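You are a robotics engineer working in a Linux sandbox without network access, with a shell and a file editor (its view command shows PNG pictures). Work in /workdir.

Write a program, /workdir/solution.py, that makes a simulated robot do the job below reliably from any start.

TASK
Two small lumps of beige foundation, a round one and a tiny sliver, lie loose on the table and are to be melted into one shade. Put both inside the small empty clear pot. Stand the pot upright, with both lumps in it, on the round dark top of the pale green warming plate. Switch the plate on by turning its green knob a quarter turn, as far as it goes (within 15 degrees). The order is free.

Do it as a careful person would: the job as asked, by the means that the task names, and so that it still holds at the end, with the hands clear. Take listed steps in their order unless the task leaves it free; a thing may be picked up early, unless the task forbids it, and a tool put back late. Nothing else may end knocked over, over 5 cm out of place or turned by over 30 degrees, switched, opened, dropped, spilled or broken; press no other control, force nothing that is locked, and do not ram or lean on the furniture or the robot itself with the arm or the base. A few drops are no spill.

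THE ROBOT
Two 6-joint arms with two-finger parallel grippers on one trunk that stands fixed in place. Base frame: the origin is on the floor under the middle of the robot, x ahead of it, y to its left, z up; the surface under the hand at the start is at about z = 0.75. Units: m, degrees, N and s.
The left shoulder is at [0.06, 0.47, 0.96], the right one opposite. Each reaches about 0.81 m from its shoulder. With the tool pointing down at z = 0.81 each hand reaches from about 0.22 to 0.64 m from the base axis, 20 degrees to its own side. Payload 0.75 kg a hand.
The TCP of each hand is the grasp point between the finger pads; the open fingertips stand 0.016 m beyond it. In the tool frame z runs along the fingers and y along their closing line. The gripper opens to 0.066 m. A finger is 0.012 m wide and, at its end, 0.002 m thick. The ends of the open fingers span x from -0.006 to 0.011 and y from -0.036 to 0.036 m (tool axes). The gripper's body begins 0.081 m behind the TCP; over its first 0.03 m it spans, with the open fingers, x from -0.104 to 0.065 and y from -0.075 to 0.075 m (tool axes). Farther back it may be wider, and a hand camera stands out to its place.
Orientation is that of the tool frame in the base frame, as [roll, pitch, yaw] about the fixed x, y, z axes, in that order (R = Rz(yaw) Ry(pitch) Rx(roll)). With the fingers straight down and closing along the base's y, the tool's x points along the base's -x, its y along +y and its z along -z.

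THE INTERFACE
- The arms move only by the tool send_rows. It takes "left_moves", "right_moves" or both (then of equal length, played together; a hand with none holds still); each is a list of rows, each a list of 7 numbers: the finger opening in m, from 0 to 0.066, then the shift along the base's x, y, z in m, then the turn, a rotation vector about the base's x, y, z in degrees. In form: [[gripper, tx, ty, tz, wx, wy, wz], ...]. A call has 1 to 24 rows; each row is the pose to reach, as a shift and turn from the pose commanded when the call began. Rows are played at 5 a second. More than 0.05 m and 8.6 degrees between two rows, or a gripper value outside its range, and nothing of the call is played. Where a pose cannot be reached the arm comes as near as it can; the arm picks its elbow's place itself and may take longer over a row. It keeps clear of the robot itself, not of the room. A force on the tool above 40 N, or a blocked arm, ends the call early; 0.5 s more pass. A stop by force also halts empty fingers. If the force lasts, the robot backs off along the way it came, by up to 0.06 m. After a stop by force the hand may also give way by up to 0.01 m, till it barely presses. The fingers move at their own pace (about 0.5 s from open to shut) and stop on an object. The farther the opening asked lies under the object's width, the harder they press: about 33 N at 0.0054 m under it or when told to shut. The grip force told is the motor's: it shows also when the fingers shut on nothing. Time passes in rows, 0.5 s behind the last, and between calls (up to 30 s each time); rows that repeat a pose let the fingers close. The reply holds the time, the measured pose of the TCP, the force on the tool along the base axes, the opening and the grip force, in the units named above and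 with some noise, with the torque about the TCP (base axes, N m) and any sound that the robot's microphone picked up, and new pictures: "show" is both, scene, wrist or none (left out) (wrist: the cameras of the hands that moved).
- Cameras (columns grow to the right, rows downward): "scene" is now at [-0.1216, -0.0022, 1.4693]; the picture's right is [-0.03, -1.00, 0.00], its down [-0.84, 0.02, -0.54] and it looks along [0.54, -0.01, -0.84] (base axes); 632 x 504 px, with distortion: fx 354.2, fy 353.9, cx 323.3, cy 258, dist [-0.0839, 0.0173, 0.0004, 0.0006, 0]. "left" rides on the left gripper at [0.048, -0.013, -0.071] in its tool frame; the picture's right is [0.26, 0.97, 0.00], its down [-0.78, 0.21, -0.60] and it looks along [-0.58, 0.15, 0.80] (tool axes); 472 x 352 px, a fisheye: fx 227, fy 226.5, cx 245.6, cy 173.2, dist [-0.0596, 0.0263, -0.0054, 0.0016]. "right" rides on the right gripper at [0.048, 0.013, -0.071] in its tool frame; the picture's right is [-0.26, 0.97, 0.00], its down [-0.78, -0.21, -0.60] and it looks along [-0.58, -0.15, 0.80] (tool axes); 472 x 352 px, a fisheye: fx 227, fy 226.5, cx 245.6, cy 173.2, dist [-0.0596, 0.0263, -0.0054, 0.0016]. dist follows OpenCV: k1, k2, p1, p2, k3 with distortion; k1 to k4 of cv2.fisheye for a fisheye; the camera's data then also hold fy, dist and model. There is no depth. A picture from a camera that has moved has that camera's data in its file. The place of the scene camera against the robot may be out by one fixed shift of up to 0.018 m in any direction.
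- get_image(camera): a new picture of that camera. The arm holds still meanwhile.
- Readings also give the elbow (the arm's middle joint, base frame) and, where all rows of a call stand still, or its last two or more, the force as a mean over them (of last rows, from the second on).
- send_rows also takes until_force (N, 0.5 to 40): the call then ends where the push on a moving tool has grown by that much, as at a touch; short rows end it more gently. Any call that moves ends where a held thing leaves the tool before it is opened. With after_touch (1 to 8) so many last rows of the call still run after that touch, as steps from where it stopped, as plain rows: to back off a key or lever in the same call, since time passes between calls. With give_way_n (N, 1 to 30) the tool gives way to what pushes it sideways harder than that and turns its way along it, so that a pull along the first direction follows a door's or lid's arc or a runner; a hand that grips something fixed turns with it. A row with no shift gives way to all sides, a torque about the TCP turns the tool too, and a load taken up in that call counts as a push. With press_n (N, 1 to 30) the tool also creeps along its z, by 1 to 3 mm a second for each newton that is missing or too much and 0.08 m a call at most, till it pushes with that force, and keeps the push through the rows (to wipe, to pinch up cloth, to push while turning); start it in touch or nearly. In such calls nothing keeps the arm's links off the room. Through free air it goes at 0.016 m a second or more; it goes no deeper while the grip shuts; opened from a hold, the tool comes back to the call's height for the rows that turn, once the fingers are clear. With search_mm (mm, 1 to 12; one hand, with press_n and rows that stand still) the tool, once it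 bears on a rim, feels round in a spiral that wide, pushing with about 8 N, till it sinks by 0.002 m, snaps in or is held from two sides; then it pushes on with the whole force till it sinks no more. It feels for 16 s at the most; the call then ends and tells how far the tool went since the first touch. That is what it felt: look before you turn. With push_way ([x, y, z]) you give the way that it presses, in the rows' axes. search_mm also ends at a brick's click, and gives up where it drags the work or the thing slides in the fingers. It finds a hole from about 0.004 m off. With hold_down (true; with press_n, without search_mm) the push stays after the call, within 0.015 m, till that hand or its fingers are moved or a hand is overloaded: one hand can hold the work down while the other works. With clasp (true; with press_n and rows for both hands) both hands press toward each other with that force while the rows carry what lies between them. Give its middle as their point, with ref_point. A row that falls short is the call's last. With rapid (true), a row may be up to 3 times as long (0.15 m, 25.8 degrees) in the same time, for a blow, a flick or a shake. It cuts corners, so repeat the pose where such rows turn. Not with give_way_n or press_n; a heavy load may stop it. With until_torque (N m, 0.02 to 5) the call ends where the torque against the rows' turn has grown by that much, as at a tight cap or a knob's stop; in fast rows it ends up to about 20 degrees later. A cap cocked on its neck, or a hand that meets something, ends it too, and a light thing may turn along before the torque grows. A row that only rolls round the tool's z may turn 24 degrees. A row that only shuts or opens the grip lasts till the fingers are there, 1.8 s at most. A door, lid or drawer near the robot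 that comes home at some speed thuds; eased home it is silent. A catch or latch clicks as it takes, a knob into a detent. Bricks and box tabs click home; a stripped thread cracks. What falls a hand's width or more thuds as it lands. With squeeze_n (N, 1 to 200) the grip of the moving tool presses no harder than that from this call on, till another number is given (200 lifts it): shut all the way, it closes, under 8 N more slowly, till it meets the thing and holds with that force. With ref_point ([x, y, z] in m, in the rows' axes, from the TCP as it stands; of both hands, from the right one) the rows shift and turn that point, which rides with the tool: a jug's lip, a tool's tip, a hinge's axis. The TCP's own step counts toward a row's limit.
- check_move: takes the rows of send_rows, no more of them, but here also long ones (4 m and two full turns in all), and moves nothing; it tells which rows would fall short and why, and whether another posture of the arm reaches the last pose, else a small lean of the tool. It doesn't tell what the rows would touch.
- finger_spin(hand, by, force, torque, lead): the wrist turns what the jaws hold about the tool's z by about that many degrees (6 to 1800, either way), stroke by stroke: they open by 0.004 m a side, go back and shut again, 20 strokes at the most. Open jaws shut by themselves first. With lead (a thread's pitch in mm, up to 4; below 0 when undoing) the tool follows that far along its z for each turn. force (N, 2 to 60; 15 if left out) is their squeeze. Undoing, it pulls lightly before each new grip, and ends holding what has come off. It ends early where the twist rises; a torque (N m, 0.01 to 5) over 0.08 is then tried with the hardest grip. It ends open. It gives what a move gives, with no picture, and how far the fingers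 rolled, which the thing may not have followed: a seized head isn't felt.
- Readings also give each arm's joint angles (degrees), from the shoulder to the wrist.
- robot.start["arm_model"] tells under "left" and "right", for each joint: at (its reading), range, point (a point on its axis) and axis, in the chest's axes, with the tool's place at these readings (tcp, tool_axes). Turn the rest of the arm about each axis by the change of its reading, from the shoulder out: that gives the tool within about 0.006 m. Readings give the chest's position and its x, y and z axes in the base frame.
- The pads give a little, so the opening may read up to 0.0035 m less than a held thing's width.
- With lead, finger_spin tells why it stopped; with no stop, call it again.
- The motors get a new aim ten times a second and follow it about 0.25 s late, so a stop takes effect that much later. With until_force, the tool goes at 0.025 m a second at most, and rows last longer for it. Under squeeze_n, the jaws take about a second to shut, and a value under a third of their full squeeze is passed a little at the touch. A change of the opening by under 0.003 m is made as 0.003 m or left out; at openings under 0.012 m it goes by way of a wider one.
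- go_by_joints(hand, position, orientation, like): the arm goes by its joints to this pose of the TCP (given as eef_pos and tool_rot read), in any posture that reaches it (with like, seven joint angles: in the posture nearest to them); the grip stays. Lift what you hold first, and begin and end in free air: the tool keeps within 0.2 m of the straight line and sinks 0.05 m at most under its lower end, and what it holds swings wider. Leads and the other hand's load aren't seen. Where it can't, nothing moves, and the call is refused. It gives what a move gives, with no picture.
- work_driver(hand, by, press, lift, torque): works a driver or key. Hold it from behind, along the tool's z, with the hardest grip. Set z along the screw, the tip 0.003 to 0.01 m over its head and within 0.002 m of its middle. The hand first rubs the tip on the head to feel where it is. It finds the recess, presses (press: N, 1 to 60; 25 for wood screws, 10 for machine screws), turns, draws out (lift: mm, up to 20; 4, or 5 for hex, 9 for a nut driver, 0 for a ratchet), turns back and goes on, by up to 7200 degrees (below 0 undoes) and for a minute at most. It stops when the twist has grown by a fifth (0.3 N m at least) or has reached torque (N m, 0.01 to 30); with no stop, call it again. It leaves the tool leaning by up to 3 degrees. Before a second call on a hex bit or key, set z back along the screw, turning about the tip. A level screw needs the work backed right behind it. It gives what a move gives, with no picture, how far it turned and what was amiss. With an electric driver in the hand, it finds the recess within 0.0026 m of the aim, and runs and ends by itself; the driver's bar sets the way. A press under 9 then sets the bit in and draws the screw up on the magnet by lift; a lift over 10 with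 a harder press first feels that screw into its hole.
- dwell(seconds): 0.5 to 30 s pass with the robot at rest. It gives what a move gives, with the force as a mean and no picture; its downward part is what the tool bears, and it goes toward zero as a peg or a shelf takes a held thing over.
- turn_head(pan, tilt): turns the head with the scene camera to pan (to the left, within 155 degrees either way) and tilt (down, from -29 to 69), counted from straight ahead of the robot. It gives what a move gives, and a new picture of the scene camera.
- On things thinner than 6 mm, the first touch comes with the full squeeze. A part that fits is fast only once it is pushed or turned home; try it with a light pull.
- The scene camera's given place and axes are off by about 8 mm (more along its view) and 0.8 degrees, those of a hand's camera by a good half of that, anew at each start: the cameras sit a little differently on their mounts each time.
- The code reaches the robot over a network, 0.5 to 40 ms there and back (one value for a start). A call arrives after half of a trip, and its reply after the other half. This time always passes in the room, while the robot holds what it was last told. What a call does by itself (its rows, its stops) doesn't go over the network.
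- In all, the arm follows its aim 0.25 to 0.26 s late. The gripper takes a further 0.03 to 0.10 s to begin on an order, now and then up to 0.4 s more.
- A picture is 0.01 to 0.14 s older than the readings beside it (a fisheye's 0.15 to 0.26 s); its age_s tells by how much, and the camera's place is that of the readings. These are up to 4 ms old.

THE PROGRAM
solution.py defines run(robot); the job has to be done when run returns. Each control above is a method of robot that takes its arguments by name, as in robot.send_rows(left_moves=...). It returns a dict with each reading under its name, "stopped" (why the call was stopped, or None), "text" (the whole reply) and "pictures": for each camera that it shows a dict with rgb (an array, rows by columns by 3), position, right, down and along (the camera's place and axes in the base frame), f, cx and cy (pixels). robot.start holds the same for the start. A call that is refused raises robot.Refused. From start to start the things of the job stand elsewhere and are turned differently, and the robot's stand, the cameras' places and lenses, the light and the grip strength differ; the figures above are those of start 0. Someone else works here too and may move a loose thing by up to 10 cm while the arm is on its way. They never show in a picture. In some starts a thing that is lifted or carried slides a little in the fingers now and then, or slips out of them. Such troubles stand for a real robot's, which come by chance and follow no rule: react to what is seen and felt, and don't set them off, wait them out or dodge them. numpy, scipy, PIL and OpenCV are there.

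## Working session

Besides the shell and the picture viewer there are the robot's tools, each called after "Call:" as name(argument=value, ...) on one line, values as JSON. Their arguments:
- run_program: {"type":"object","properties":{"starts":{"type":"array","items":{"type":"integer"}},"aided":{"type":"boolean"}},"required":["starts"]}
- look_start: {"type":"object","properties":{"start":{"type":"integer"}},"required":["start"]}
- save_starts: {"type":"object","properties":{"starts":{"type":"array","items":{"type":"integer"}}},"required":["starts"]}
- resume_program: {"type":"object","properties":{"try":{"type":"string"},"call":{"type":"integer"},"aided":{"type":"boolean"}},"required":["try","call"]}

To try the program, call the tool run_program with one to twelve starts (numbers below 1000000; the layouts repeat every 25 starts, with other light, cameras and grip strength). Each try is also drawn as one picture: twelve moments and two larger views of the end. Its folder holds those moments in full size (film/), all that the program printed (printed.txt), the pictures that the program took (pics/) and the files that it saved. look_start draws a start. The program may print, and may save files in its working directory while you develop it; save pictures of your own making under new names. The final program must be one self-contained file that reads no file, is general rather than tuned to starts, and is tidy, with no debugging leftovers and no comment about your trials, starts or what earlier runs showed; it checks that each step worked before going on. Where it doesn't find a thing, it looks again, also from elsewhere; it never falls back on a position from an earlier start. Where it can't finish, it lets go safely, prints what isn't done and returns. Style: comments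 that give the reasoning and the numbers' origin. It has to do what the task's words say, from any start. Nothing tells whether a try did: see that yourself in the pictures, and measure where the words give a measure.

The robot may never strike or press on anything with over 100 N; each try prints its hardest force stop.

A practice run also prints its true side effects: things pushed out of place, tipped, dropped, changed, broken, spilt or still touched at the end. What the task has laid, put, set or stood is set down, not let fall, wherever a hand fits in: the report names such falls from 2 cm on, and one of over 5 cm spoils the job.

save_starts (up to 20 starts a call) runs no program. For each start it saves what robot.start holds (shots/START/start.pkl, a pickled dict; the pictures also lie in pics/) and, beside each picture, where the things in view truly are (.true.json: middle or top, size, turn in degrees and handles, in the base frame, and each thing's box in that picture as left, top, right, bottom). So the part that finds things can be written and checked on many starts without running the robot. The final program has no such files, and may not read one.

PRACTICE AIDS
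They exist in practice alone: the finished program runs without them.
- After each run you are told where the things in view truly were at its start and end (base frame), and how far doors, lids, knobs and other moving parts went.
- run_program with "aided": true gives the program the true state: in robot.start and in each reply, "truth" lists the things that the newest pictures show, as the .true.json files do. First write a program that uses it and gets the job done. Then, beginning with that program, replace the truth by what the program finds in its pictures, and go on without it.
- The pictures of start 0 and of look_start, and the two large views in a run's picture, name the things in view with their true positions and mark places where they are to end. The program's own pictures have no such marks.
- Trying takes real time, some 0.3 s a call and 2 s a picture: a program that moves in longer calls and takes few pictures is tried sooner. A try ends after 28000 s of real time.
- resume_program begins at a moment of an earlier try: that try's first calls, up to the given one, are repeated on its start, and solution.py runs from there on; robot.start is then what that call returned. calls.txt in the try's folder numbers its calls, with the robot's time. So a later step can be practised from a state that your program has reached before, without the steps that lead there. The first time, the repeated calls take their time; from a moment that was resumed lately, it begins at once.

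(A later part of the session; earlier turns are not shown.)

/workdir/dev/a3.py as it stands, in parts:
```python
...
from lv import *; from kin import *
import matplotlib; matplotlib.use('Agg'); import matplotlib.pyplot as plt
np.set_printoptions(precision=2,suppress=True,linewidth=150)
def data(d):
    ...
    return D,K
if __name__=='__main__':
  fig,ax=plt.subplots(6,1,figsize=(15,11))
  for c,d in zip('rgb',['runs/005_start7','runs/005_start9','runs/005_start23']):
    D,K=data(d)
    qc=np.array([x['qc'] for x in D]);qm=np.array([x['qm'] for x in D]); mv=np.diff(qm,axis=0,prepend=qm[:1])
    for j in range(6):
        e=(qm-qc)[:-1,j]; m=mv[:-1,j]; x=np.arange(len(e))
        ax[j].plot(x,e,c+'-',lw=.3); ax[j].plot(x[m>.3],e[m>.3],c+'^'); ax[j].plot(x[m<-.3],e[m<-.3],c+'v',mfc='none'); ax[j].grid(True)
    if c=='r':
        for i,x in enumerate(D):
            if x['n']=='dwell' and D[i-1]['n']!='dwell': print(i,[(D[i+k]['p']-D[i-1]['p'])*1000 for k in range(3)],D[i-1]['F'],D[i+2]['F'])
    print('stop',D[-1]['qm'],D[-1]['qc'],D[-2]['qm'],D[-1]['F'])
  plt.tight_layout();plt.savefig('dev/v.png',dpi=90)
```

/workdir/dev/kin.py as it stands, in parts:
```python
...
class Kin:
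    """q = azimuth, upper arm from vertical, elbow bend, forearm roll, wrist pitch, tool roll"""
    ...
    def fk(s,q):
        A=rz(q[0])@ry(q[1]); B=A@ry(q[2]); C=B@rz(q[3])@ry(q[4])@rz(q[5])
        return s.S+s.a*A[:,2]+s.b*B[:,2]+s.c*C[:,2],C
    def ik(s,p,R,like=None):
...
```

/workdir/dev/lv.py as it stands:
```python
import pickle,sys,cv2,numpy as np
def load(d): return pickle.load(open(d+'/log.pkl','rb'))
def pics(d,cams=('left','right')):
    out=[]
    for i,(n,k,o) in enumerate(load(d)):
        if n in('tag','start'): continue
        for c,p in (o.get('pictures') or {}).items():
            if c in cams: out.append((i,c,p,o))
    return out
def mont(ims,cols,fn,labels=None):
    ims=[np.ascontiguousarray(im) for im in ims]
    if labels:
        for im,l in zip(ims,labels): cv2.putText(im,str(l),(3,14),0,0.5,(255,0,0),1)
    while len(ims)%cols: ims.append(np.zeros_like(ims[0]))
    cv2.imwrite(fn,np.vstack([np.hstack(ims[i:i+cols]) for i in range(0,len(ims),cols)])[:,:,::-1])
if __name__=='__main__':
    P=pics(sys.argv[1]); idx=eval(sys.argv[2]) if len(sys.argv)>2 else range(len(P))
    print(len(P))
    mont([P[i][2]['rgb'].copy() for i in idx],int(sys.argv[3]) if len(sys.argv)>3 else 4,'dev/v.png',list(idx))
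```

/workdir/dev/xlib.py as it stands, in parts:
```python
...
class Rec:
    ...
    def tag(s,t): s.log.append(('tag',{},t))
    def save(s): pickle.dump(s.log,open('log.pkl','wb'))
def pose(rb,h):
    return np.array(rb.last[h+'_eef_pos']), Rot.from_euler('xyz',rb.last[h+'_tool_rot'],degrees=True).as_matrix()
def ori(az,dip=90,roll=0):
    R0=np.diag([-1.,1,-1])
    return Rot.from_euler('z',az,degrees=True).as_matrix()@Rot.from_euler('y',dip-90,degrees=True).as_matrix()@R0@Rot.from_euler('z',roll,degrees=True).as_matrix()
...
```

View /workdir/dev/v.png

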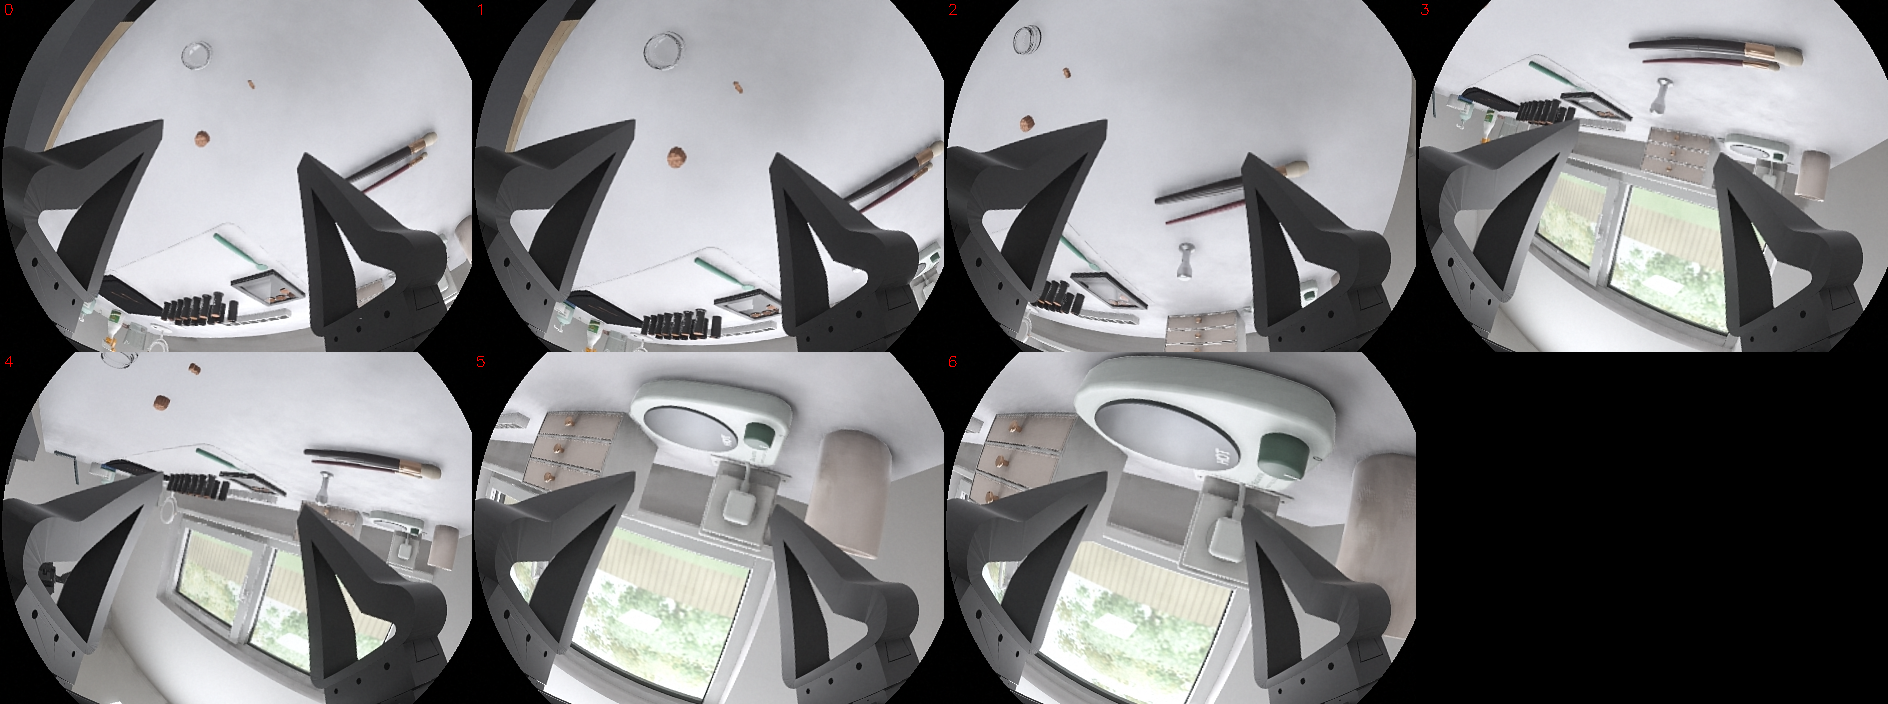

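```bash
cd /workdir; python3 - <<'E'
s=open('dev/a3.py').read().replace("import matplotlib; matplotlib.use('Agg'); import matplotlib.pyplot as plt\n","")
s=s[:s.index("if __name__")]+'''
if __name__=='__main__':
  for c,d in zip('rgb',['runs/005_start7','runs/005_start9','runs/005_start23']):
    D,K=data(d); print(d)
    qc=np.array([x['qc'] for x in D]);qm=np.array([x['qm'] for x in D]); mv=np.diff(qm,axis=0,prepend=qm[:1])
    e=qm-qc
    for g in range(5):
        sl=slice(g*19+1,g*19+19); t=''
        for j in range(6):
            for sg in (1,-1):
                v=e[sl,j][mv[sl,j]*sg>.3]; t+=(' %5.2f~%.2f'%(v.mean(),v.std()) if len(v) else '     -     ')
            t+='|'
        print(t)
    if c=='r':
        for i,x in enumerate(D):
            if x['n']=='dwell' and D[i-1]['n']!='dwell' and i%19<8: print(i,*[(D[i+k]['p']-D[i-1]['p'])*1000 for k in range(3)],D[i-1]['F'],D[i+2]['F'])
    T=[]
    for x in D[:76]:
        q=np.radians(x['qm']); p,R=K.fk(q); t=[]
        for j in range(6):
            p2,R2=K.fk(q+np.eye(6)[j]*1e-5); t.append((p2-p)@x['F']/1e-5+Rot.from_matrix(R2@R.T).as_rotvec()@x['M']/1e-5)
        T.append(t)
    T=np.array(T)
    print('torque vs lag',[(np.polyfit(e[19:38,j],T[19:38,j],1)) for j in range(6)], T[19:38].min(0),T[19:38].max(0))
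    print('stop',D[-1]['qm'],D[-1]['qc'],D[-2]['qm'],D[-1]['F'])
'''
open('dev/a3.py','w').write(s)
E
python3 dev/a3.py
```

```text
runs/005_start7
 -0.21~0.17  0.14~0.07|  0.09~0.08  2.25~0.14| -0.25~0.11  0.78~0.14|     -          -     | -0.28~0.08  0.34~0.21|  0.30~0.00 -0.10~0.00|
 -0.14~0.13  0.18~0.03|  0.28~0.11  2.99~0.02| -0.29~0.11  0.78~0.19|     -          -     | -0.11~0.17  0.35~0.18|     -          -     |
 -0.14~0.10  0.18~0.05|  0.02~0.10  2.23~0.18| -0.22~0.13  0.92~0.08|  1.26~0.93 -1.16~1.87| -0.15~0.15  0.67~0.13|  1.12~1.83 -1.28~0.98|
 -0.15~0.10  0.17~0.07|  0.09~0.15  3.16~0.43| -0.50~0.17  1.25~0.41|  0.30~0.00     -     | -0.05~0.39  0.68~0.26|  0.25~0.15 -0.20~0.00|
 -0.17~0.06  0.08~0.08|  0.20~0.02  3.12~0.04|  0.05~0.27  1.23~0.24|  0.17~0.09 -0.25~0.05| -0.18~0.21  0.56~0.28|  0.40~0.17 -0.23~0.21|
5 [ 1.7 -0.9  0.1] [ 2.2 -1.2  0.3] [ 2.5 -1.6  0.4] [-9.8  8.5  3.3] [-6.6  5.5  3.1]
24 [ 0.3 -1.2 -0.2] [ 0.3 -1.5 -0.1] [ 0.2 -2.1  0.2] [-14.5  21.3  -1.3] [-9.2 13.7 -0.4]
43 [-0.3  0.3  0.1] [-0.5  0.5  0.2] [-0.7  0.9  0.6] [ 11.7 -11.1  -6.5] [ 8.8 -7.2 -5.1]
62 [-0.3  0.4  0. ] [-0.4  0.5  0.3] [-0.4  0.4  1.1] [ 27.3 -10.   -5.4] [20.5 -7.1 -5.3]
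81 [ 0.5 -0.3 -0.1] [ 0.9 -0.4 -0.1] [ 1.1 -0.7 -0.1] [-25.9  12.    0.7] [-17.8   7.9   2.2]
torque vs lag [array([ 0.74, -0.06]), array([-0.17,  1.4 ]), array([ 9.35, -1.43]), array([-1.59, -0.08]), array([-7.61,  1.99]), array([ 0.21, -0.01])] [-0.83 -3.27 -7.09 -0.43 -4.99 -0.06] [0.43 3.93 7.   0.22 4.81 0.04]
stop [-21.87  77.68  28.7   -0.5   27.     0.6 ] [-22.    73.18  32.3    0.    24.52  -0.  ] [-21.89  78.73  26.23  -0.5   28.4    0.6 ] [-30.3  12.3   4.7]
runs/005_start9
 -0.13~0.07  0.11~0.04|  0.12~0.11  2.05~0.11| -0.20~0.12  0.86~0.15|     -          -     | -0.07~0.17  0.28~0.18|  0.20~0.00 -0.10~0.00|
 -0.16~0.06  0.12~0.09|  0.27~0.21  2.76~0.14| -0.26~0.32  0.93~0.38|     -          -     | -0.26~0.32  0.47~0.23|     -      -0.20~0.00|
 -0.07~0.05  0.16~0.05|  0.14~0.09  2.11~0.12| -0.24~0.20  0.95~0.14| -0.54~1.04 -2.22~1.17|  0.05~0.08  0.45~0.23|  2.05~1.26  0.22~0.92|
 -0.06~0.08  0.10~0.03|  0.40~0.18  2.98~0.20| -0.18~0.33  0.99~0.34|  0.10~0.00 -0.15~0.05| -0.02~0.22  0.37~0.25|  0.27~0.05 -0.00~0.00|
 -0.11~0.04  0.05~0.06|  0.25~0.24  2.93~0.02| -0.25~0.09  1.39~0.50|  0.33~0.05 -0.23~0.09| -0.26~0.32  0.61~0.10|  0.55~0.05 -0.37~0.05|
torque vs lag [array([ 1.9 , -0.03]), array([-0.66,  1.85]), array([ 7.08, -2.07]), array([ 1.59, -0.07]), array([-4.8 ,  0.93]), array([-0.09, -0.02])] [-0.61 -3.32 -6.93 -0.32 -4.81 -0.07] [0.65 4.75 7.43 0.19 4.87 0.04]
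stop [-21.97  77.72  28.3    0.4   27.2   -0.1 ] [-22.    73.24  32.19   0.    24.57  -0.  ] [-21.98  78.57  27.09   0.3   27.7   -0.1 ] [-31.8  13.6   3.6]
runs/005_start23
 -0.20~0.03  0.22~0.05|  0.09~0.12  1.94~0.11| -0.15~0.09  0.91~0.14|     -      -0.20~0.00| -0.23~0.11  0.28~0.12|  0.13~0.05 -0.20~0.08|
 -0.20~0.13  0.13~0.06|  0.26~0.12  2.72~0.14| -0.11~0.29  1.10~0.25|     -          -     | -0.35~0.12  0.43~0.16|  0.20~0.00     -     |
 -0.27~0.06  0.11~0.12|  0.10~0.11  2.01~0.11| -0.18~0.10  0.85~0.21|  2.53~2.05  0.97~3.59|  0.10~0.10  0.57~0.19| -2.02~3.65 -2.57~2.01|
 -0.16~0.03  0.15~0.06|  0.37~0.17  2.76~0.52| -0.17~0.26  1.32~0.40|  0.20~0.00 -0.10~0.00| -0.43~0.33  0.40~0.21|  0.25~0.05 -0.20~0.00|
 -0.13~0.09  0.06~0.11|  0.18~0.11  2.62~0.55|  0.03~0.26  1.36~0.27|  0.50~0.16 -0.20~0.21| -0.16~0.22  0.60~0.16|  0.33~0.09 -0.55~0.05|
torque vs lag [array([1.73, 0.14]), array([-0.61,  1.98]), array([ 7.95, -2.73]), array([-1.18,  0.05]), array([-5.41,  1.  ]), array([ 0.06, -0.01])] [-0.79 -3.01 -6.64 -0.43 -4.74 -0.09] [0.81 4.31 6.96 0.24 4.66 0.05]
stop [-21.94  78.98  26.97   0.2   27.8   -0.1 ] [-22.    75.8   27.03   0.    27.16   0.  ] [-21.97  78.41  23.7    0.1   29.5    0.  ] [-15.4   6.9   1. ]
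```

```bash
cd /workdir; cat > dev/a4.py <<'E'
import sys; sys.path.insert(0,'dev')
from a3 import *
for d in ['runs/005_start7','runs/005_start9','runs/005_start23']:
    D,K=data(d); D=D[:-1]; print(d)
    T=[];
    for x in D:
        q=np.radians(x['qm']); p,R=K.fk(q); w=p-K.c*R[:,2]; t=[]
        for j in range(3):
            p2,R2=K.fk(q+np.eye(6)[j]*1e-5); t.append((p2-K.c*R2[:,2]-w)@x['F']/1e-5)
        T.append(t)
    T=np.array(T); e=np.array([x['qm']-x['qc'] for x in D])
    for g in range(5):
        sl=slice(g*19+1,g*19+19)
        print(*[np.r_[np.polyfit(e[sl,j],T[sl,j],1),np.corrcoef(e[sl,j],T[sl,j])[0,1],T[sl,j].min(),T[sl,j].max()] for j in range(3)])
    if d[-1]=='9':
        for i in list(range(77,81))+list(range(95,len(D))): print(D[i]['qm'][1:3],e[i,1:3],T[i],D[i]['F'],D[i]['M'])
E
python3 dev/a4.py
```

```text
runs/005_start7
[ 0.56 -0.12  0.33 -0.56  0.46] [ 2.86 -2.5   0.99 -2.68  4.02] [ 3.44 -0.69  0.95 -2.39  2.67]
[ 0.99 -0.06  0.59 -0.87  0.43] [ 2.28 -2.89  0.99 -2.83  4.21] [ 3.56 -0.61  0.88 -2.13  2.38]
[ 0.16 -0.    0.1  -0.6   0.49] [ 2.44 -1.97  0.98 -2.44  4.2 ] [ 3.99 -0.95  0.95 -2.11  2.61]
[ 1.68  0.04  0.64 -0.67  0.59] [ 2.05 -2.65  0.99 -2.96  4.44] [ 1.65 -0.53  0.94 -2.22  2.27]
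[ 1.59  0.09  0.58 -0.44  1.26] [ 2.47 -2.97  0.99 -2.67  5.  ] [ 2.53 -1.42  0.83 -2.03  2.58]
runs/005_start9
[ 1.6   0.04  0.85 -0.42  0.53] [ 2.75 -2.27  0.99 -2.36  3.49] [ 3.51 -0.63  0.9  -2.46  2.86]
[ 1.78 -0.06  0.56 -0.66  0.62] [ 2.25 -2.58  0.98 -2.48  4.22] [ 2.58 -0.73  0.89 -2.26  2.93]
[ 0.27 -0.14  0.18 -0.47  0.21] [ 2.4  -2.09  0.97 -2.36  3.53] [ 4.1  -1.05  0.95 -2.62  3.12]
[ 1.73 -0.14  0.37 -0.6   0.71] [ 2.12 -2.61  0.97 -2.44  3.93] [ 2.15 -0.83  0.8  -2.19  2.86]
[ 3.41  0.02  0.72 -0.73  0.75] [ 2.05 -2.54  0.98 -2.34  4.75] [ 2.12 -0.87  0.88 -2.07  2.68]
[64.51 46.5 ] [ 1.06 -0.29] [-0.64 -0.78 -2.04] [12.5 -5.9  2. ] [ 0.22  0.41 -0.03]
[65.84 37.96] [0.34 1.44] [ 0.42 -1.86  2.17] [-28.9  12.6   0.3] [-0.17 -0.34  0.01]
[62.69 53.51] [ 2.96 -0.29] [-0.2   3.8  -2.07] [ 26.7 -11.5  -6.6] [0.21 0.33 0.  ]
[64.17 41.75] [0.31 1.04] [ 0.75 -1.65  2.42] [-27.2  12.9   0.2] [-0.17 -0.31 -0.02]
[62.89 58.86] [ 3.02 -0.22] [-0.2   4.01 -1.87] [23.6 -9.9 -8.5] [ 0.17  0.31 -0.03]
[66.66 47.41] [0.42 1.13] [-0.15 -2.13  2.44] [-26.7  10.5   3.9] [-0.11 -0.36  0.02]
[70.43 39.78] [0.29 1.35] [ 0.1  -2.18  2.21] [-29.5  12.1   3.9] [-0.2  -0.33 -0.01]
[73.39 33.77] [0.14 1.58] [ 0.24 -1.99  2.05] [-31.9  13.3   3.5] [-0.2  -0.33 -0.01]
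[76.23 28.07] [0.41 1.07] [-0.22 -1.89  1.8 ] [-34.7  13.6   3.3] [-0.15 -0.32 -0.01]
[78.38 23.93] [0.38 1.33] [ 0.09 -2.7   1.04] [-35.   14.3   4.7] [-0.21 -0.39 -0.01]
[78.57 27.09] [2.75 0.08] [ 0.14  3.6  -0.87] [ 34.6 -13.7  -7.4] [0.13 0.39 0.02]
runs/005_start23
[ 1.33 -0.09  0.83 -0.52  0.38] [ 2.73 -2.1   0.97 -2.45  3.35] [ 3.63 -1.26  0.94 -2.37  2.75]
[ 1.8   0.12  0.67 -0.87  0.83] [ 2.23 -2.4   0.98 -2.27  4.1 ] [ 2.71 -0.82  0.92 -2.06  2.66]
[ 0.84  0.05  0.5  -0.45  0.55] [ 2.54 -2.1   0.98 -2.19  3.62] [ 4.12 -0.85  0.93 -2.22  2.97]
[ 1.71  0.07  0.84 -0.45  0.59] [ 2.18 -2.55  0.97 -2.81  4.75] [ 2.14 -1.33  0.91 -1.87  2.39]
[ 1.51  0.18  0.43 -0.48  0.74] [ 2.31 -2.72  0.99 -2.91  4.49] [ 2.29 -1.48  0.92 -2.12  2.32]
```

```bash
cd /workdir; cat > dev/arm1.py <<'E'
np.set_printoptions(precision=2,suppress=True,linewidth=150)
D=np.pi/180
TIP=0.016
class Arm:
    def __init__(s,rb,h):
        s.rb=rb;s.h=h;s.K=Kin(rb.start,h);s.g=0.066;s.sg=-1 if h=='left' else 1
        s.extra={1:np.zeros(6),-1:np.zeros(6)}
    def joints(s,aim):
        x,y,z,turn,dip,roll=aim
        R=ori(np.degrees(np.arctan2(y-s.K.S[1],x-s.K.S[0]))+turn,dip,roll)
        return s.K.ik(np.array([x,y,z])-TIP*R[:,2],R)
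    def q(s):
        j=np.array(s.rb.last[s.h+'_joint angles'])[[0,1,3,4,5,6]]
        q=(j*[s.sg,1,1,s.sg,1,s.sg]+[0,11.23,-11.23,0,0,0])*D
        q2=s.K.ik(*pose(s.rb,s.h),like=q)
        if q2 is not None and q[2]>45*D: q[:3]=q2[:3]
        return q
    def tip(s):
        p,R=pose(s.rb,s.h); return p+TIP*R[:,2]
    def anchor(s,aim):
        s.aim=np.array(aim,float); s.cmd=s.joints(aim); p,R=s.K.fk(s.cmd)
        s.rb.go_by_joints(hand=s.h,position=[float(x) for x in p],orientation=[float(x) for x in Rot.from_matrix(R).as_euler('xyz',degrees=True)])
    def lag(s,q,way):
        p,R=s.K.fk(q); lever=np.hypot(*(p-0.15*R[:,2]-s.K.S)[:2])
        up=0.25+4.7*lever
        pos=np.array([-0.15,0.075*up,-0.22,-0.1,-0.2,-0.1])*D+s.extra[1]
        neg=np.array([0.15,up,0.5+0.7*np.sin(q[1]+q[2]),0.1,0.45,0.1])*D+s.extra[-1]
        rest=pos+(neg-pos)*np.array([.5,.36,.46,.5,.5,.5])
        return rest+np.where(way>0,pos-rest,neg-rest)*np.abs(way)
    def send(s,cmds,**k):
        out=[];q=s.cmd
        for c in cmds:
            (p0,R0),(p1,R1)=s.K.fk(q),s.K.fk(c)
            n=int(max(np.linalg.norm(p1-p0)/0.045,Rot.from_matrix(R1@R0.T).magnitude()/(8*D)))+1
            out+=[q+(c-q)*i/n for i in range(1,n+1)]; q=c
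        for a in range(0,len(out),24):
            p0,R0=s.K.fk(s.cmd); rows=[]
            for c in out[a:a+24]:
                p,R=s.K.fk(c); rows.append([float(x) for x in [s.g,*(p-p0),*Rot.from_matrix(R@R0.T).as_rotvec(degrees=True)]])
            o=s.rb.send_rows(**{s.h+'_moves':rows},**k); s.cmd=c
            if o['stopped'] or 'out of reach' in o['text']:
                print('!!',o['stopped'],[l for l in o['text'].split('\n') if 'reach' in l]); s.cmd=s.q(); break
        return o
    def follow(s,qs,relax=True,**k):
        q0=q=s.q(); cmds=[]; way=np.zeros(6); edge=q.copy()
        for t in qs:
            d=t-edge; go=np.abs(d)>0.04*D
            way=np.where(go,np.sign(d),way); edge=np.where(go,t,edge)
            cmds.append(t+s.lag(t,way))
        if relax: cmds+=[cmds[-1]]*2+[t+s.lag(t,0*way)]
        o=s.send(cmds,**k); s.err=s.q()-t; s.way=way
        s.rb.tag(('mv',q0,t,way,s.err.copy(),relax,{a:b.copy() for a,b in s.extra.items()}))
        return o
    def move(s,aim,step=0.025,fine=0,say=True,**k):
        aim=np.array(aim,float); d=aim-s.aim
        n=int(max(np.linalg.norm(d[:3])/step,np.abs(d[3:]).max()/5))+1
        ts=list(np.arange(1,n)/n)+[1-0.4/n,1-0.1/n,1]
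        o=s.follow([s.joints(s.aim+d*t) for t in ts],**k); s.aim=aim; e=[(s.tip()-aim[:3])*1000]
        for i in range(fine):
            if np.linalg.norm(e[-1])<0.8: break
            o=s.follow([s.joints(aim)]); e.append((s.tip()-aim[:3])*1000)
        if say: print('mv',np.round(aim[:3]*1000),aim[3:],*np.round(e,1),'F',o[s.h+'_contact_force'])
        return o
    def grip(s,g,n=3,**k):
        s.g=g; return s.send([s.cmd]*n,**k)
    def touch(s,depth=0.03):
        aim=s.aim.copy(); base=None; log=[]
        for i in range(int(depth/0.002)):
            aim[2]-=0.002; o=s.follow([s.joints(aim)],relax=False); e=s.tip()[2]-aim[2]; log.append((round(e*1000,1),o[s.h+'_contact_force'][2]))
            base=e if base is None else min(base,e)
            if e-base>0.003: break
        s.aim[2]=s.tip()[2]; q=s.q(); t0=s.tip(); o=s.send([q+s.lag(q,np.zeros(6))])
        print('touch z',round(t0[2]*1000,1),'xy err',(t0-aim[:3])[:2]*1000,'after',(s.tip()-t0)*1000,o[s.h+'_contact_force'],' '.join('%s/%s'%l for l in log))
    def dip_for(s,p,turn=0,e=30):
        d=np.sqrt(s.K.a**2+s.K.b**2+2*s.K.a*s.K.b*np.cos(e*D))
        az=np.degrees(np.arctan2(p[1]-s.K.S[1],p[0]-s.K.S[0]))+turn
        dips=np.arange(90,15,-0.5); dist=np.array([np.linalg.norm(np.array(p)-(s.K.c+TIP)*ori(az,x)[:,2]-s.K.S) for x in dips])
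        i=np.argmin(dist)+1
        return float(np.interp(-d,-dist[:i],dips[:i]))
    def back(s):
        q=s.q()
        if q[2]<48*D:
            de=50*D-q[2]; a=q.copy(); a[1]-=de*0.7; s.follow([q+(a-q)*t for t in np.linspace(.2,1,5)])
            b=a.copy(); b[2]+=de; s.follow([a+(b-a)*t for t in np.linspace(.2,1,5)])
        p,R=pose(s.rb,s.h); s.aim=np.array([*s.tip(),0,np.degrees(np.arcsin(-R[2,2])),0])
def truth(rb):
    T={}
    for n,k,o in rb.log:
        if n!='tag':
            for t in o.get('truth') or []:
                T[t['name']+(' top' if 'top' in t else '')]=np.array(t.get('centre',t.get('top')))
    return T
def run(robot):
    rb=Rec(robot)
    try: body(rb)
    finally: rb.save()
E
cat > dev/x4.py <<'E'
def body(rb):
    L,R=Arm(rb,'left'),Arm(rb,'right')
    L.anchor([0.28,0.47,1.04,0,90,0]);R.anchor([0.28,-0.47,1.04,0,90,0])
    rb.turn_head(pan=0,tilt=50)
    T=truth(rb); k=T['warming plate knob']; A=L if k[1]>0 else R; pic=lambda: rb.get_image(camera=A.h)
    rb.turn_head(pan=float(np.degrees(np.arctan2(k[1],k[0]+0.12))),tilt=48)
    s=T['sand foundation piece']; c=T['sample pot']
    A.move([s[0],s[1],0.87,0,90,0],step=0.04);pic()
    A.grip(0.034)
    A.move([s[0],s[1],0.80,0,90,0],fine=2);pic()
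    a=truth(rb)['almond foundation piece']
    A.move([a[0],a[1],0.80,0,90,0],fine=2);pic()
    A.move([a[0],a[1],0.80,0,90,50*A.sg],fine=2);pic()
    A.move([a[0],a[1],0.765,0,90,50*A.sg],fine=2);pic()
    A.touch();pic()
    A.move([a[0],a[1],0.80,0,90,50*A.sg])
    dip=A.dip_for([c[0],c[1],0.82],e=48)
    A.move([c[0],c[1],0.82,0,dip,0],fine=2);pic()
    A.move([c[0],c[1],0.78,0,dip,0],fine=2);pic()
    A.move([c[0],c[1],0.84,0,dip,0]); A.grip(0.056)
    if c[0]>0.31:
        A.move([c[0],c[1],0.84,0,40,0]);pic()
        A.move([c[0],c[1],0.79,0,40,0],fine=2);pic()
        A.move([c[0],c[1],0.768,0,40,0],fine=2)
        A.touch();pic()
        A.move([c[0],c[1],0.88,0,40,0])
    else: A.move([c[0],c[1],0.88,0,dip,0])
    u=np.r_[(k-A.K.S)[:2],0];u/=np.linalg.norm(u)
    for back,z in ((0.03,0.87),(0.01,0.83),(-0.003,0.805)):
        p=k-u*back; p[2]=z
        A.move([*p,0,max(A.dip_for(p,e=32),37),0],step=0.012,fine=0);pic()
    rb.get_image(camera='scene')
    A.back()
    A.move([*(A.tip()-0.15*u),0,70,0])
E
cat dev/xlib.py dev/kin.py dev/arm1.py dev/x4.py > solution.py
```

```text
(no output)
```

Call:
run_program(starts=[0,4], aided=true)

```text
start 0: the program ran to its end; ended at 90 s after 65 calls; force stops 0; side effects: none; picture: runs/006_start0/film.png
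truly, at the start (base frame, m): almond foundation piece middle [0.269, 0.1, 0.753]; sample pot middle [0.365, 0.198, 0.758], turned -40.0 degrees; sand foundation piece middle [0.289, 0.02, 0.756]; warming plate top [0.769, 0.229, 0.774], turned -108.0 degrees; warming plate knob middle [0.698, 0.218, 0.779], turned to 0.0 degrees (shut 0.0, open 90.0); green cosmetic spatula middle [0.489, -0.067, 0.756], turned 6.0 degrees; foundation brush middle [0.435, 0.203, 0.757], turned 88.0 degrees; small lip brush middle [0.465, 0.191, 0.754], turned 93.0 degrees; metal tamper middle [0.525, 0.12, 0.775], turned -90.0 degrees; brush cup middle [0.75, 0.38, 0.795], turned -90.0 degrees
truly, at the end (base frame, m): sample pot middle [0.365, 0.198, 0.758], turned -40.0 degrees; sand foundation piece middle [0.289, 0.02, 0.756]; warming plate top [0.769, 0.229, 0.774], turned -108.0 degrees; warming plate knob middle [0.698, 0.218, 0.779], turned to 0.0 degrees (shut 0.0, open 90.0); small lip brush middle [0.465, 0.191, 0.754], turned 93.0 degrees; foundation brush middle [0.435, 0.203, 0.757], turned 88.0 degrees; metal tamper middle [0.525, 0.12, 0.775], turned -90.0 degrees; brush cup middle [0.75, 0.38, 0.795], turned -90.0 degrees; warming plate middle [0.756, 0.233, 0.762], turned -108.0 degrees; warming plate cord middle [0.844, 0.272, 0.757]; green cosmetic spatula middle [0.489, -0.067, 0.756], turned 6.0 degrees; warming plate plug middle [0.887, 0.29, 0.818], turned -90.0 degrees; sand cream pan middle [0.662, -0.073, 0.756], turned -90.0 degrees; cocoa cream pan middle [0.691, -0.071, 0.756], turned -90.0 degrees; palette lid middle [0.64, -0.1, 0.762], turned to -0.0 degrees (shut 0.0, open 175.0); black makeup palette middle [0.64, -0.1, 0.756], turned -89.0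 degrees
truly, parts that move: warming plate knob turns from 0 (shut) to 90 (open) degrees: 0 at the start, 0 to 0 on the way, 0 at the end; cocoa foundation slides from 0 (shut) to 15 (open) mm: -0 at the start, -0 to -0 on the way, -0 at the end; chestnut foundation slides from 0 (shut) to 15 (open) mm: -0 at the start, -0 to -0 on the way, -0 at the end; amber foundation slides from 0 (shut) to 15 (open) mm: -0 at the start, -0 to -0 on the way, -0 at the end; toffee foundation slides from 0 (shut) to 15 (open) mm: -0 at the start, -0 to -0 on the way, -0 at the end; palette lid turns from 0 (shut) to 175 (open) degrees: -0 at the start, -0 to -0 on the way, -0 at the end; sand foundation slides from 0 (shut) to 15 (open) mm: -0 at the start, -0 to -0 on the way, -0 at the end; top organiser drawer slides from 0 (shut) to 90 (open) mm: 0 at the start, 0 to 0 on the way, 0 at the end
mv [289.  20. 870.] [ 0. 90.  0.] [ -3.1   9.6 -18.2] F [-8.7, 19.9, 0.0]
mv [289.  20. 800.] [ 0. 90.  0.] [ -2.4   6.9 -13. ] [ -7.1  15.6 -29.7] [ -7.1  15.8 -29.9] F [-3.4, 8.4, -3.0]
mv [269. 100. 800.] [ 0. 90.  0.] [ -6.7  10.  -23.9] [ -6.9  11.3 -24.9] [ -8.7  15.4 -26.9] F [-1.5, 1.2, -7.8]
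mv [269. 100. 800.] [  0.  90. -50.] [ -9.2  15.4 -26.9] [ -8.9  15.2 -27.1] [ -9.4  15.  -27. ] F [-0.8, 1.8, -7.0]
mv [269. 100. 765.] [  0.  90. -50.] [-3.7  5.1 -8.8] [ -6.9  11.  -16.8] [ -7.2  10.9 -16.7] F [-0.2, -1.5, -1.2]
touch z 748.2 xy err [-6.43 10.92] after [ 0.   0.  -0.1] [4.9, -9.1, 16.6] -14.8/10.5 -12.8/15.3 -10.8/19.1
mv [269. 100. 800.] [  0.  90. -50.] [ -8.7  15.2 -27.2] F [-0.2, 2.1, -9.0]
mv [365. 198. 820.] [ 0. 90.  0.] [-13.4   9.5 -27. ] [-12.9  10.4 -26.2] [-12.1  10.8 -25.4] F [-2.7, 1.8, -8.6]
mv [365. 198. 780.] [ 0. 90.  0.] [-3.6  4.3 -7.9] [-11.9  11.  -20.2] [-11.8  11.  -20.7] F [0.8, 0.1, -3.2]
mv [365. 198. 840.] [ 0. 90.  0.] [-11.3  10.3 -26.2] F [-1.4, 1.7, -9.6]
mv [365. 198. 840.] [ 0. 40.  0.] [-1.3  2.3 -5.4] F [4.2, -0.8, 3.9]
mv [365. 198. 790.] [ 0. 40.  0.] [-5.2  5.8 -8.5] [ -7.6   7.8 -16.2] [ -7.6   7.5 -15.9] F [1.2, 1.2, -6.5]
mv [365. 198. 768.] [ 0. 40.  0.] [-6.5  6.5 -8.2] [ -7.9   7.8 -13.5] [ -7.9   8.  -13.6] F [-6.4, 8.6, 1.3]
touch z 754.2 xy err [-7.07  7.82] after [-0.2  0.1  0. ] [-4.5, 7.1, 13.7] -11.5/17.2 -9.6/24.0 -7.8/30.8
mv [365. 198. 880.] [ 0. 40.  0.] [ -8.8   7.4 -22. ] F [-2.3, 1.2, -11.7]
mv [670. 229. 870.] [ 0.   67.13  0.  ] [ -8.9   1.9 -28.1] F [-30.4, 11.5, -2.3]
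mv [689. 222. 830.] [ 0.   63.28  0.  ] [-10.6   3.1 -29.2] F [-17.2, 5.2, 4.1]
mv [701. 217. 805.] [ 0.   60.12  0.  ] [-12.2   3.9 -29.9] F [-28.6, 10.9, 4.6]
mv [488. 300. 754.] [ 0. 70.  0.] [ 5.9 -3.3 -2.2] F [21.6, -7.3, 5.8]

start 4: the program ran to its end; ended at 86 s after 64 calls; force stops 0; side effects: none; picture: runs/006_start4/film.png
truly, at the start (base frame, m): almond foundation piece middle [0.297, -0.084, 0.753]; sample pot middle [0.432, -0.062, 0.758], turned 28.0 degrees; sand foundation piece middle [0.254, -0.154, 0.756]; warming plate top [0.662, -0.199, 0.774], turned -108.0 degrees; warming plate knob middle [0.591, -0.21, 0.779], turned to 0.0 degrees (shut 0.0, open 90.0); green cosmetic spatula middle [0.334, -0.358, 0.756], turned -39.0 degrees; metal tamper middle [0.491, -0.251, 0.775], turned -135.0 degrees; palette lid middle [0.417, -0.488, 0.762], turned to -0.0 degrees (shut 0.0, open 175.0); black makeup palette middle [0.417, -0.488, 0.756], turned -134.0 degrees; sand cream pan middle [0.452, -0.484, 0.756], turned -135.0 degrees; cocoa cream pan middle [0.473, -0.503, 0.756], turned -135.0 degrees; sand foundation middle [0.308, -0.559, 0.797], slid to -0.0 (shut 0.0, open 0.015); amber cream pan middle [0.454, -0.525, 0.756], turned -135.0 degrees; sand foundation stick middle [0.308, -0.559, 0.784], turned 45.0 degrees; honey cream pan middle [0.433, -0.544, 0.756], turned -135.0 degrees; small lip brush middle [0.499, -0.159, 0.754], turned 48.0 degrees
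truly, at the end (base frame, m): sample pot middle [0.432, -0.062, 0.758], turned 28.0 degrees; sand foundation piece middle [0.254, -0.154, 0.756]; warming plate top [0.662, -0.199, 0.774], turned -108.0 degrees; warming plate knob middle [0.591, -0.21, 0.779], turned to 0.0 degrees (shut 0.0, open 90.0); green cosmetic spatula middle [0.334, -0.358, 0.756], turned -39.0 degrees; metal tamper middle [0.491, -0.251, 0.775], turned -135.0 degrees; palette lid middle [0.417, -0.488, 0.762], turned to -0.0 degrees (shut 0.0, open 175.0); black makeup palette middle [0.417, -0.488, 0.756], turned -134.0 degrees; sand cream pan middle [0.452, -0.484, 0.756], turned -135.0 degrees; small lip brush middle [0.499, -0.159, 0.754], turned 48.0 degrees; cocoa cream pan middle [0.473, -0.503, 0.756], turned -135.0 degrees; foundation brush middle [0.486, -0.129, 0.757], turned 43.0 degrees; amber cream pan middle [0.454, -0.525, 0.756], turned -135.0 degrees; honey cream pan middle [0.433, -0.544, 0.756], turned -135.0 degrees; white work board middle [0.265, -0.541, 0.751], turned -133.0 degrees; sand foundation stick middle [0.308, -0.559, 0.784], turned 45.0 degrees
truly, parts that move: warming plate knob turns from 0 (shut) to 90 (open) degrees: 0 at the start, 0 to 0 on the way, 0 at the end; palette lid turns from 0 (shut) to 175 (open) degrees: -0 at the start, -0 to -0 on the way, -0 at the end; sand foundation slides from 0 (shut) to 15 (open) mm: -0 at the start, -0 to -0 on the way, -0 at the end; almond foundation slides from 0 (shut) to 15 (open) mm: -0 at the start, -0 to -0 on the way, -0 at the end; honey foundation slides from 0 (shut) to 15 (open) mm: -0 at the start, -0 to -0 on the way, -0 at the end; toffee foundation slides from 0 (shut) to 15 (open) mm: -0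 at the start, -0 to -0 on the way, -0 at the end; top organiser drawer slides from 0 (shut) to 90 (open) mm: 0 at the start, 0 to 0 on the way, 0 at the end; middle organiser drawer slides from 0 (shut) to 90 (open) mm: 0 at the start, 0 to 0 on the way, 0 at the end
mv [ 254. -154.  870.] [ 0. 90.  0.] [ -5.7  -9.8 -11.4] F [-6.5, -12.9, 0.9]
mv [ 254. -154.  800.] [ 0. 90.  0.] [-1.8 -4.4 -6.3] [ -6.6 -12.5 -17.2] [ -6.4 -12.  -17. ] F [0.1, -1.3, -3.0]
mv [297. -84. 800.] [ 0. 90.  0.] [ -5.3  -9.3 -13.5] [ -7.8 -13.6 -24.5] [ -8.  -12.9 -23.8] F [-4.7, -8.2, -4.6]
mv [297. -84. 800.] [ 0. 90. 50.] [ -9.3 -14.8 -26. ] [ -8.5 -12.9 -24.6] [ -8.3 -12.4 -24.4] F [1.4, 3.9, -2.9]
mv [297. -84. 765.] [ 0. 90. 50.] [-3.5 -5.4 -9.3] [ -5.5  -9.6 -16.8] [ -5.5  -9.6 -16.8] F [-2.6, -4.6, 0.3]
touch z 748.3 xy err [-5.17 -9.76] after [-0.1 -0.1  0. ] [3.6, 6.4, 15.6] -14.8/15.5 -12.7/17.6 -10.7/20.5
mv [297. -84. 800.] [ 0. 90. 50.] [-10.2 -16.8 -33.4] F [-1.9, -1.9, -9.0]
mv [432. -62. 820.] [ 0.   88.97  0.  ] [ -7.7  -7.5 -20.3] [ -9.8 -10.7 -33.1] [-10.1 -11.3 -33.9] F [-8.5, -9.6, -4.9]
mv [432. -62. 780.] [ 0.   88.97  0.  ] [ -4.6  -5.9 -16. ] [ -9.  -13.2 -31.4] [ -9.  -12.6 -31.3] F [-9.4, -9.4, -1.7]
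mv [432. -62. 840.] [ 0.   88.97  0.  ] [ -9.2 -11.6 -45.2] F [-2.1, -1.6, -9.1]
mv [432. -62. 840.] [ 0. 40.  0.] [ -4.3  -6.6 -26.7] F [8.0, 7.2, -3.7]
mv [432. -62. 790.] [ 0. 40.  0.] [ -7.2  -7.2 -17.2] [ -9.6 -11.3 -29.1] [-11.1 -10.7 -30.2] F [-6.9, -6.2, -2.6]
mv [432. -62. 768.] [ 0. 40.  0.] [ -7.2  -9.2 -15.7] [ -6.8  -7.8 -16. ] [ -6.9  -7.5 -16.1] F [-3.7, -6.5, 10.0]
touch z 752.0 xy err [-6.58 -7.35] after [-0.11 -0.11 -0.02] [-10.4, -8.3, 19.6] -14.0/23.5 -12.1/28.7 -10.0/31.1
mv [432. -62. 880.] [ 0. 40.  0.] [ -8.2 -11.3 -40.8] F [1.0, 0.1, -8.7]
mv [ 564. -223.  870.] [ 0. 90.  0.] [ -8.3  -2.2 -21.3] F [-27.7, -12.4, -1.8]
mv [ 582. -214.  830.] [ 0.   88.61  0.  ] [-10.5  -3.5 -22.4] F [-26.7, -12.4, 1.5]
mv [ 594. -209.  805.] [ 0.   86.01  0.  ] [-10.8  -3.7 -20.4] F [-19.1, -8.5, 3.0]
mv [ 389. -308.  782.] [ 0. 70.  0.] [ -9.8  -3.6 -17.8] F [12.5, 6.4, -9.3]
```

```bash
cd /workdir; sed -i 's/t+s.lag(/t-s.lag(/g; s/q+s.lag(/q-s.lag(/' dev/arm1.py; cat dev/xlib.py dev/kin.py dev/arm1.py dev/x4.py > solution.py
```

```text
(no output)
```

Call:
run_program(starts=[0], aided=true)

```text
start 0: the program ran to its end; ended at 93 s after 74 calls; force stops 0; side effects: none; picture: runs/007_start0/film.png
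truly, at the start (base frame, m): almond foundation piece middle [0.269, 0.1, 0.753]; sample pot middle [0.365, 0.198, 0.758], turned -40.0 degrees; sand foundation piece middle [0.289, 0.02, 0.756]; warming plate top [0.769, 0.229, 0.774], turned -108.0 degrees; warming plate knob middle [0.698, 0.218, 0.779], turned to 0.0 degrees (shut 0.0, open 90.0); green cosmetic spatula middle [0.489, -0.067, 0.756], turned 6.0 degrees; foundation brush middle [0.435, 0.203, 0.757], turned 88.0 degrees; small lip brush middle [0.465, 0.191, 0.754], turned 93.0 degrees; metal tamper middle [0.525, 0.12, 0.775], turned -90.0 degrees; brush cup middle [0.75, 0.38, 0.795], turned -90.0 degrees
truly, at the end (base frame, m): sample pot middle [0.365, 0.198, 0.758], turned -40.0 degrees; sand foundation piece middle [0.289, 0.02, 0.756]; warming plate top [0.769, 0.229, 0.774], turned -108.0 degrees; warming plate knob middle [0.698, 0.218, 0.779], turned to 0.0 degrees (shut 0.0, open 90.0); small lip brush middle [0.465, 0.191, 0.754], turned 93.0 degrees; foundation brush middle [0.435, 0.203, 0.757], turned 88.0 degrees; metal tamper middle [0.525, 0.12, 0.775], turned -90.0 degrees; brush cup middle [0.75, 0.38, 0.795], turned -90.0 degrees; warming plate middle [0.756, 0.233, 0.762], turned -108.0 degrees; warming plate cord middle [0.844, 0.272, 0.757]; green cosmetic spatula middle [0.489, -0.067, 0.756], turned 6.0 degrees; warming plate plug middle [0.887, 0.29, 0.818], turned -90.0 degrees; sand cream pan middle [0.662, -0.073, 0.756], turned -90.0 degrees; cocoa cream pan middle [0.691, -0.071, 0.756], turned -90.0 degrees; top organiser drawer middle [0.849, 0.05, 0.841], slid to 0.0 (shut 0.0, open 0.09); middle organiser drawer middle [0.849, 0.05, 0.802], slid to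 0.0 (shut 0.0, open 0.09)
truly, parts that move: warming plate knob turns from 0 (shut) to 90 (open) degrees: 0 at the start, 0 to 0 on the way, 0 at the end; cocoa foundation slides from 0 (shut) to 15 (open) mm: -0 at the start, -0 to -0 on the way, -0 at the end; chestnut foundation slides from 0 (shut) to 15 (open) mm: -0 at the start, -0 to -0 on the way, -0 at the end; amber foundation slides from 0 (shut) to 15 (open) mm: -0 at the start, -0 to -0 on the way, -0 at the end; toffee foundation slides from 0 (shut) to 15 (open) mm: -0 at the start, -0 to -0 on the way, -0 at the end; palette lid turns from 0 (shut) to 175 (open) degrees: -0 at the start, -0 to -0 on the way, -0 at the end; sand foundation slides from 0 (shut) to 15 (open) mm: -0 at the start, -0 to -0 on the way, -0 at the end; top organiser drawer slides from 0 (shut) to 90 (open) mm: 0 at the start, 0 to 0 on the way, 0 at the end
mv [289.  20. 870.] [ 0. 90.  0.] [ 1.6 -1.   2.1] F [2.7, -2.4, 2.2]
mv [289.  20. 800.] [ 0. 90.  0.] [-0.9  0.4 -1.3] [ 0.8 -1.8  0.9] [-0.7  1.4 -0.8] F [-4.2, 8.0, 0.1]
mv [269. 100. 800.] [ 0. 90.  0.] [-0.1 -1.7 -0.4] [ 0.1 -0.1 -0.5] F [-1.3, 2.1, -0.7]
mv [269. 100. 800.] [  0.  90. -50.] [ 0.   0.4 -0.1] F [-0.8, 2.7, 0.0]
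mv [269. 100. 765.] [  0.  90. -50.] [ 0.2  0.1 -1.1] [ 0.2  0.2 -1. ] [ 0.3  0.3 -0.2] F [0.2, 1.9, 0.1]
touch z 748.0 xy err [ 0.65 -0.64] after [ 0.01  0.23 -0.  ] [2.4, -3.3, 2.7] -0.5/5.6 -0.1/5.0 -0.1/3.5 -0.6/5.1 -0.1/5.0 -0.8/5.6 -0.7/5.0 -0.8/4.6 1.1/4.1 3.0/12.8
mv [269. 100. 800.] [  0.  90. -50.] [ 1.3 -2.   1.6] F [0.6, 1.1, 0.7]
mv [365. 198. 820.] [ 0. 90.  0.] [ 2.7 -1.3  1.3] [ 0.7 -0.3  0. ] F [-5.6, 4.5, -1.3]
mv [365. 198. 780.] [ 0. 90.  0.] [ 0.1  0.2 -1. ] [ 0.5  0.2 -0.6] [ 0.5 -0.5 -0.5] F [-2.8, 3.5, -1.5]
mv [365. 198. 840.] [ 0. 90.  0.] [ 1.7 -1.7  0.7] F [-0.3, 0.2, -1.4]
mv [365. 198. 840.] [ 0. 40.  0.] [-0.5 -0.8 -0.2] F [-0.8, -2.6, 0.0]
mv [365. 198. 790.] [ 0. 40.  0.] [ 1.4 -0.4  1.3] [-0.6  0.3 -0.9] [-0.2 -0.6 -0.4] F [1.5, -0.8, -2.1]
mv [365. 198. 768.] [ 0. 40.  0.] [ 0.7 -0.5  1. ] [ 0.1  0.8 -0.8] [-0.8 -0.2 -0.8] F [-0.6, -2.1, -1.8]
touch z 754.8 xy err [ 1.22 -1.11] after [-0.1  0.   0. ] [-3.2, 4.2, -1.2] 0.6/9.0 1.1/9.5 0.5/5.1 1.6/7.1 0.5/9.1 0.2/9.1 0.7/8.8 2.8/15.9 4.8/18.4
mv [365. 198. 880.] [ 0. 40.  0.] [ 0.9 -0.4  0.2] F [0.9, -2.4, -0.6]
mv [670. 229. 870.] [ 0.   67.13  0.  ] [-0.5  0.7 -0.2] F [-24.3, 9.8, -4.1]
mv [689. 222. 830.] [ 0.   63.28  0.  ] [ 0.6  0.  -4.1] F [22.0, -8.4, 1.1]
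mv [701. 217. 805.] [ 0.   60.12  0.  ] [ 1.6 -1.9 -0. ] F [-1.7, 0.6, -0.2]
mv [511. 290. 830.] [ 0. 70.  0.] [-0.1 -0.9 -0.3] F [-4.3, 0.6, -1.6]
```

```bash
cd /workdir; sed -i 's/say=True/say=False/; s/,'"' '"'.join(.*$/)/' dev/arm1.py; grep -n "touch z" dev/arm1.py; cat dev/xlib.py dev/kin.py dev/arm1.py dev/x4.py > solution.py; python3 -c "import ast;ast.parse(open('solution.py').read())"
```

```text
73:        print('touch z',round(t0[2]*1000,1),'xy err',(t0-aim[:3])[:2]*1000,'after',(s.tip()-t0)*1000,o[s.h+'_contact_force'])
```

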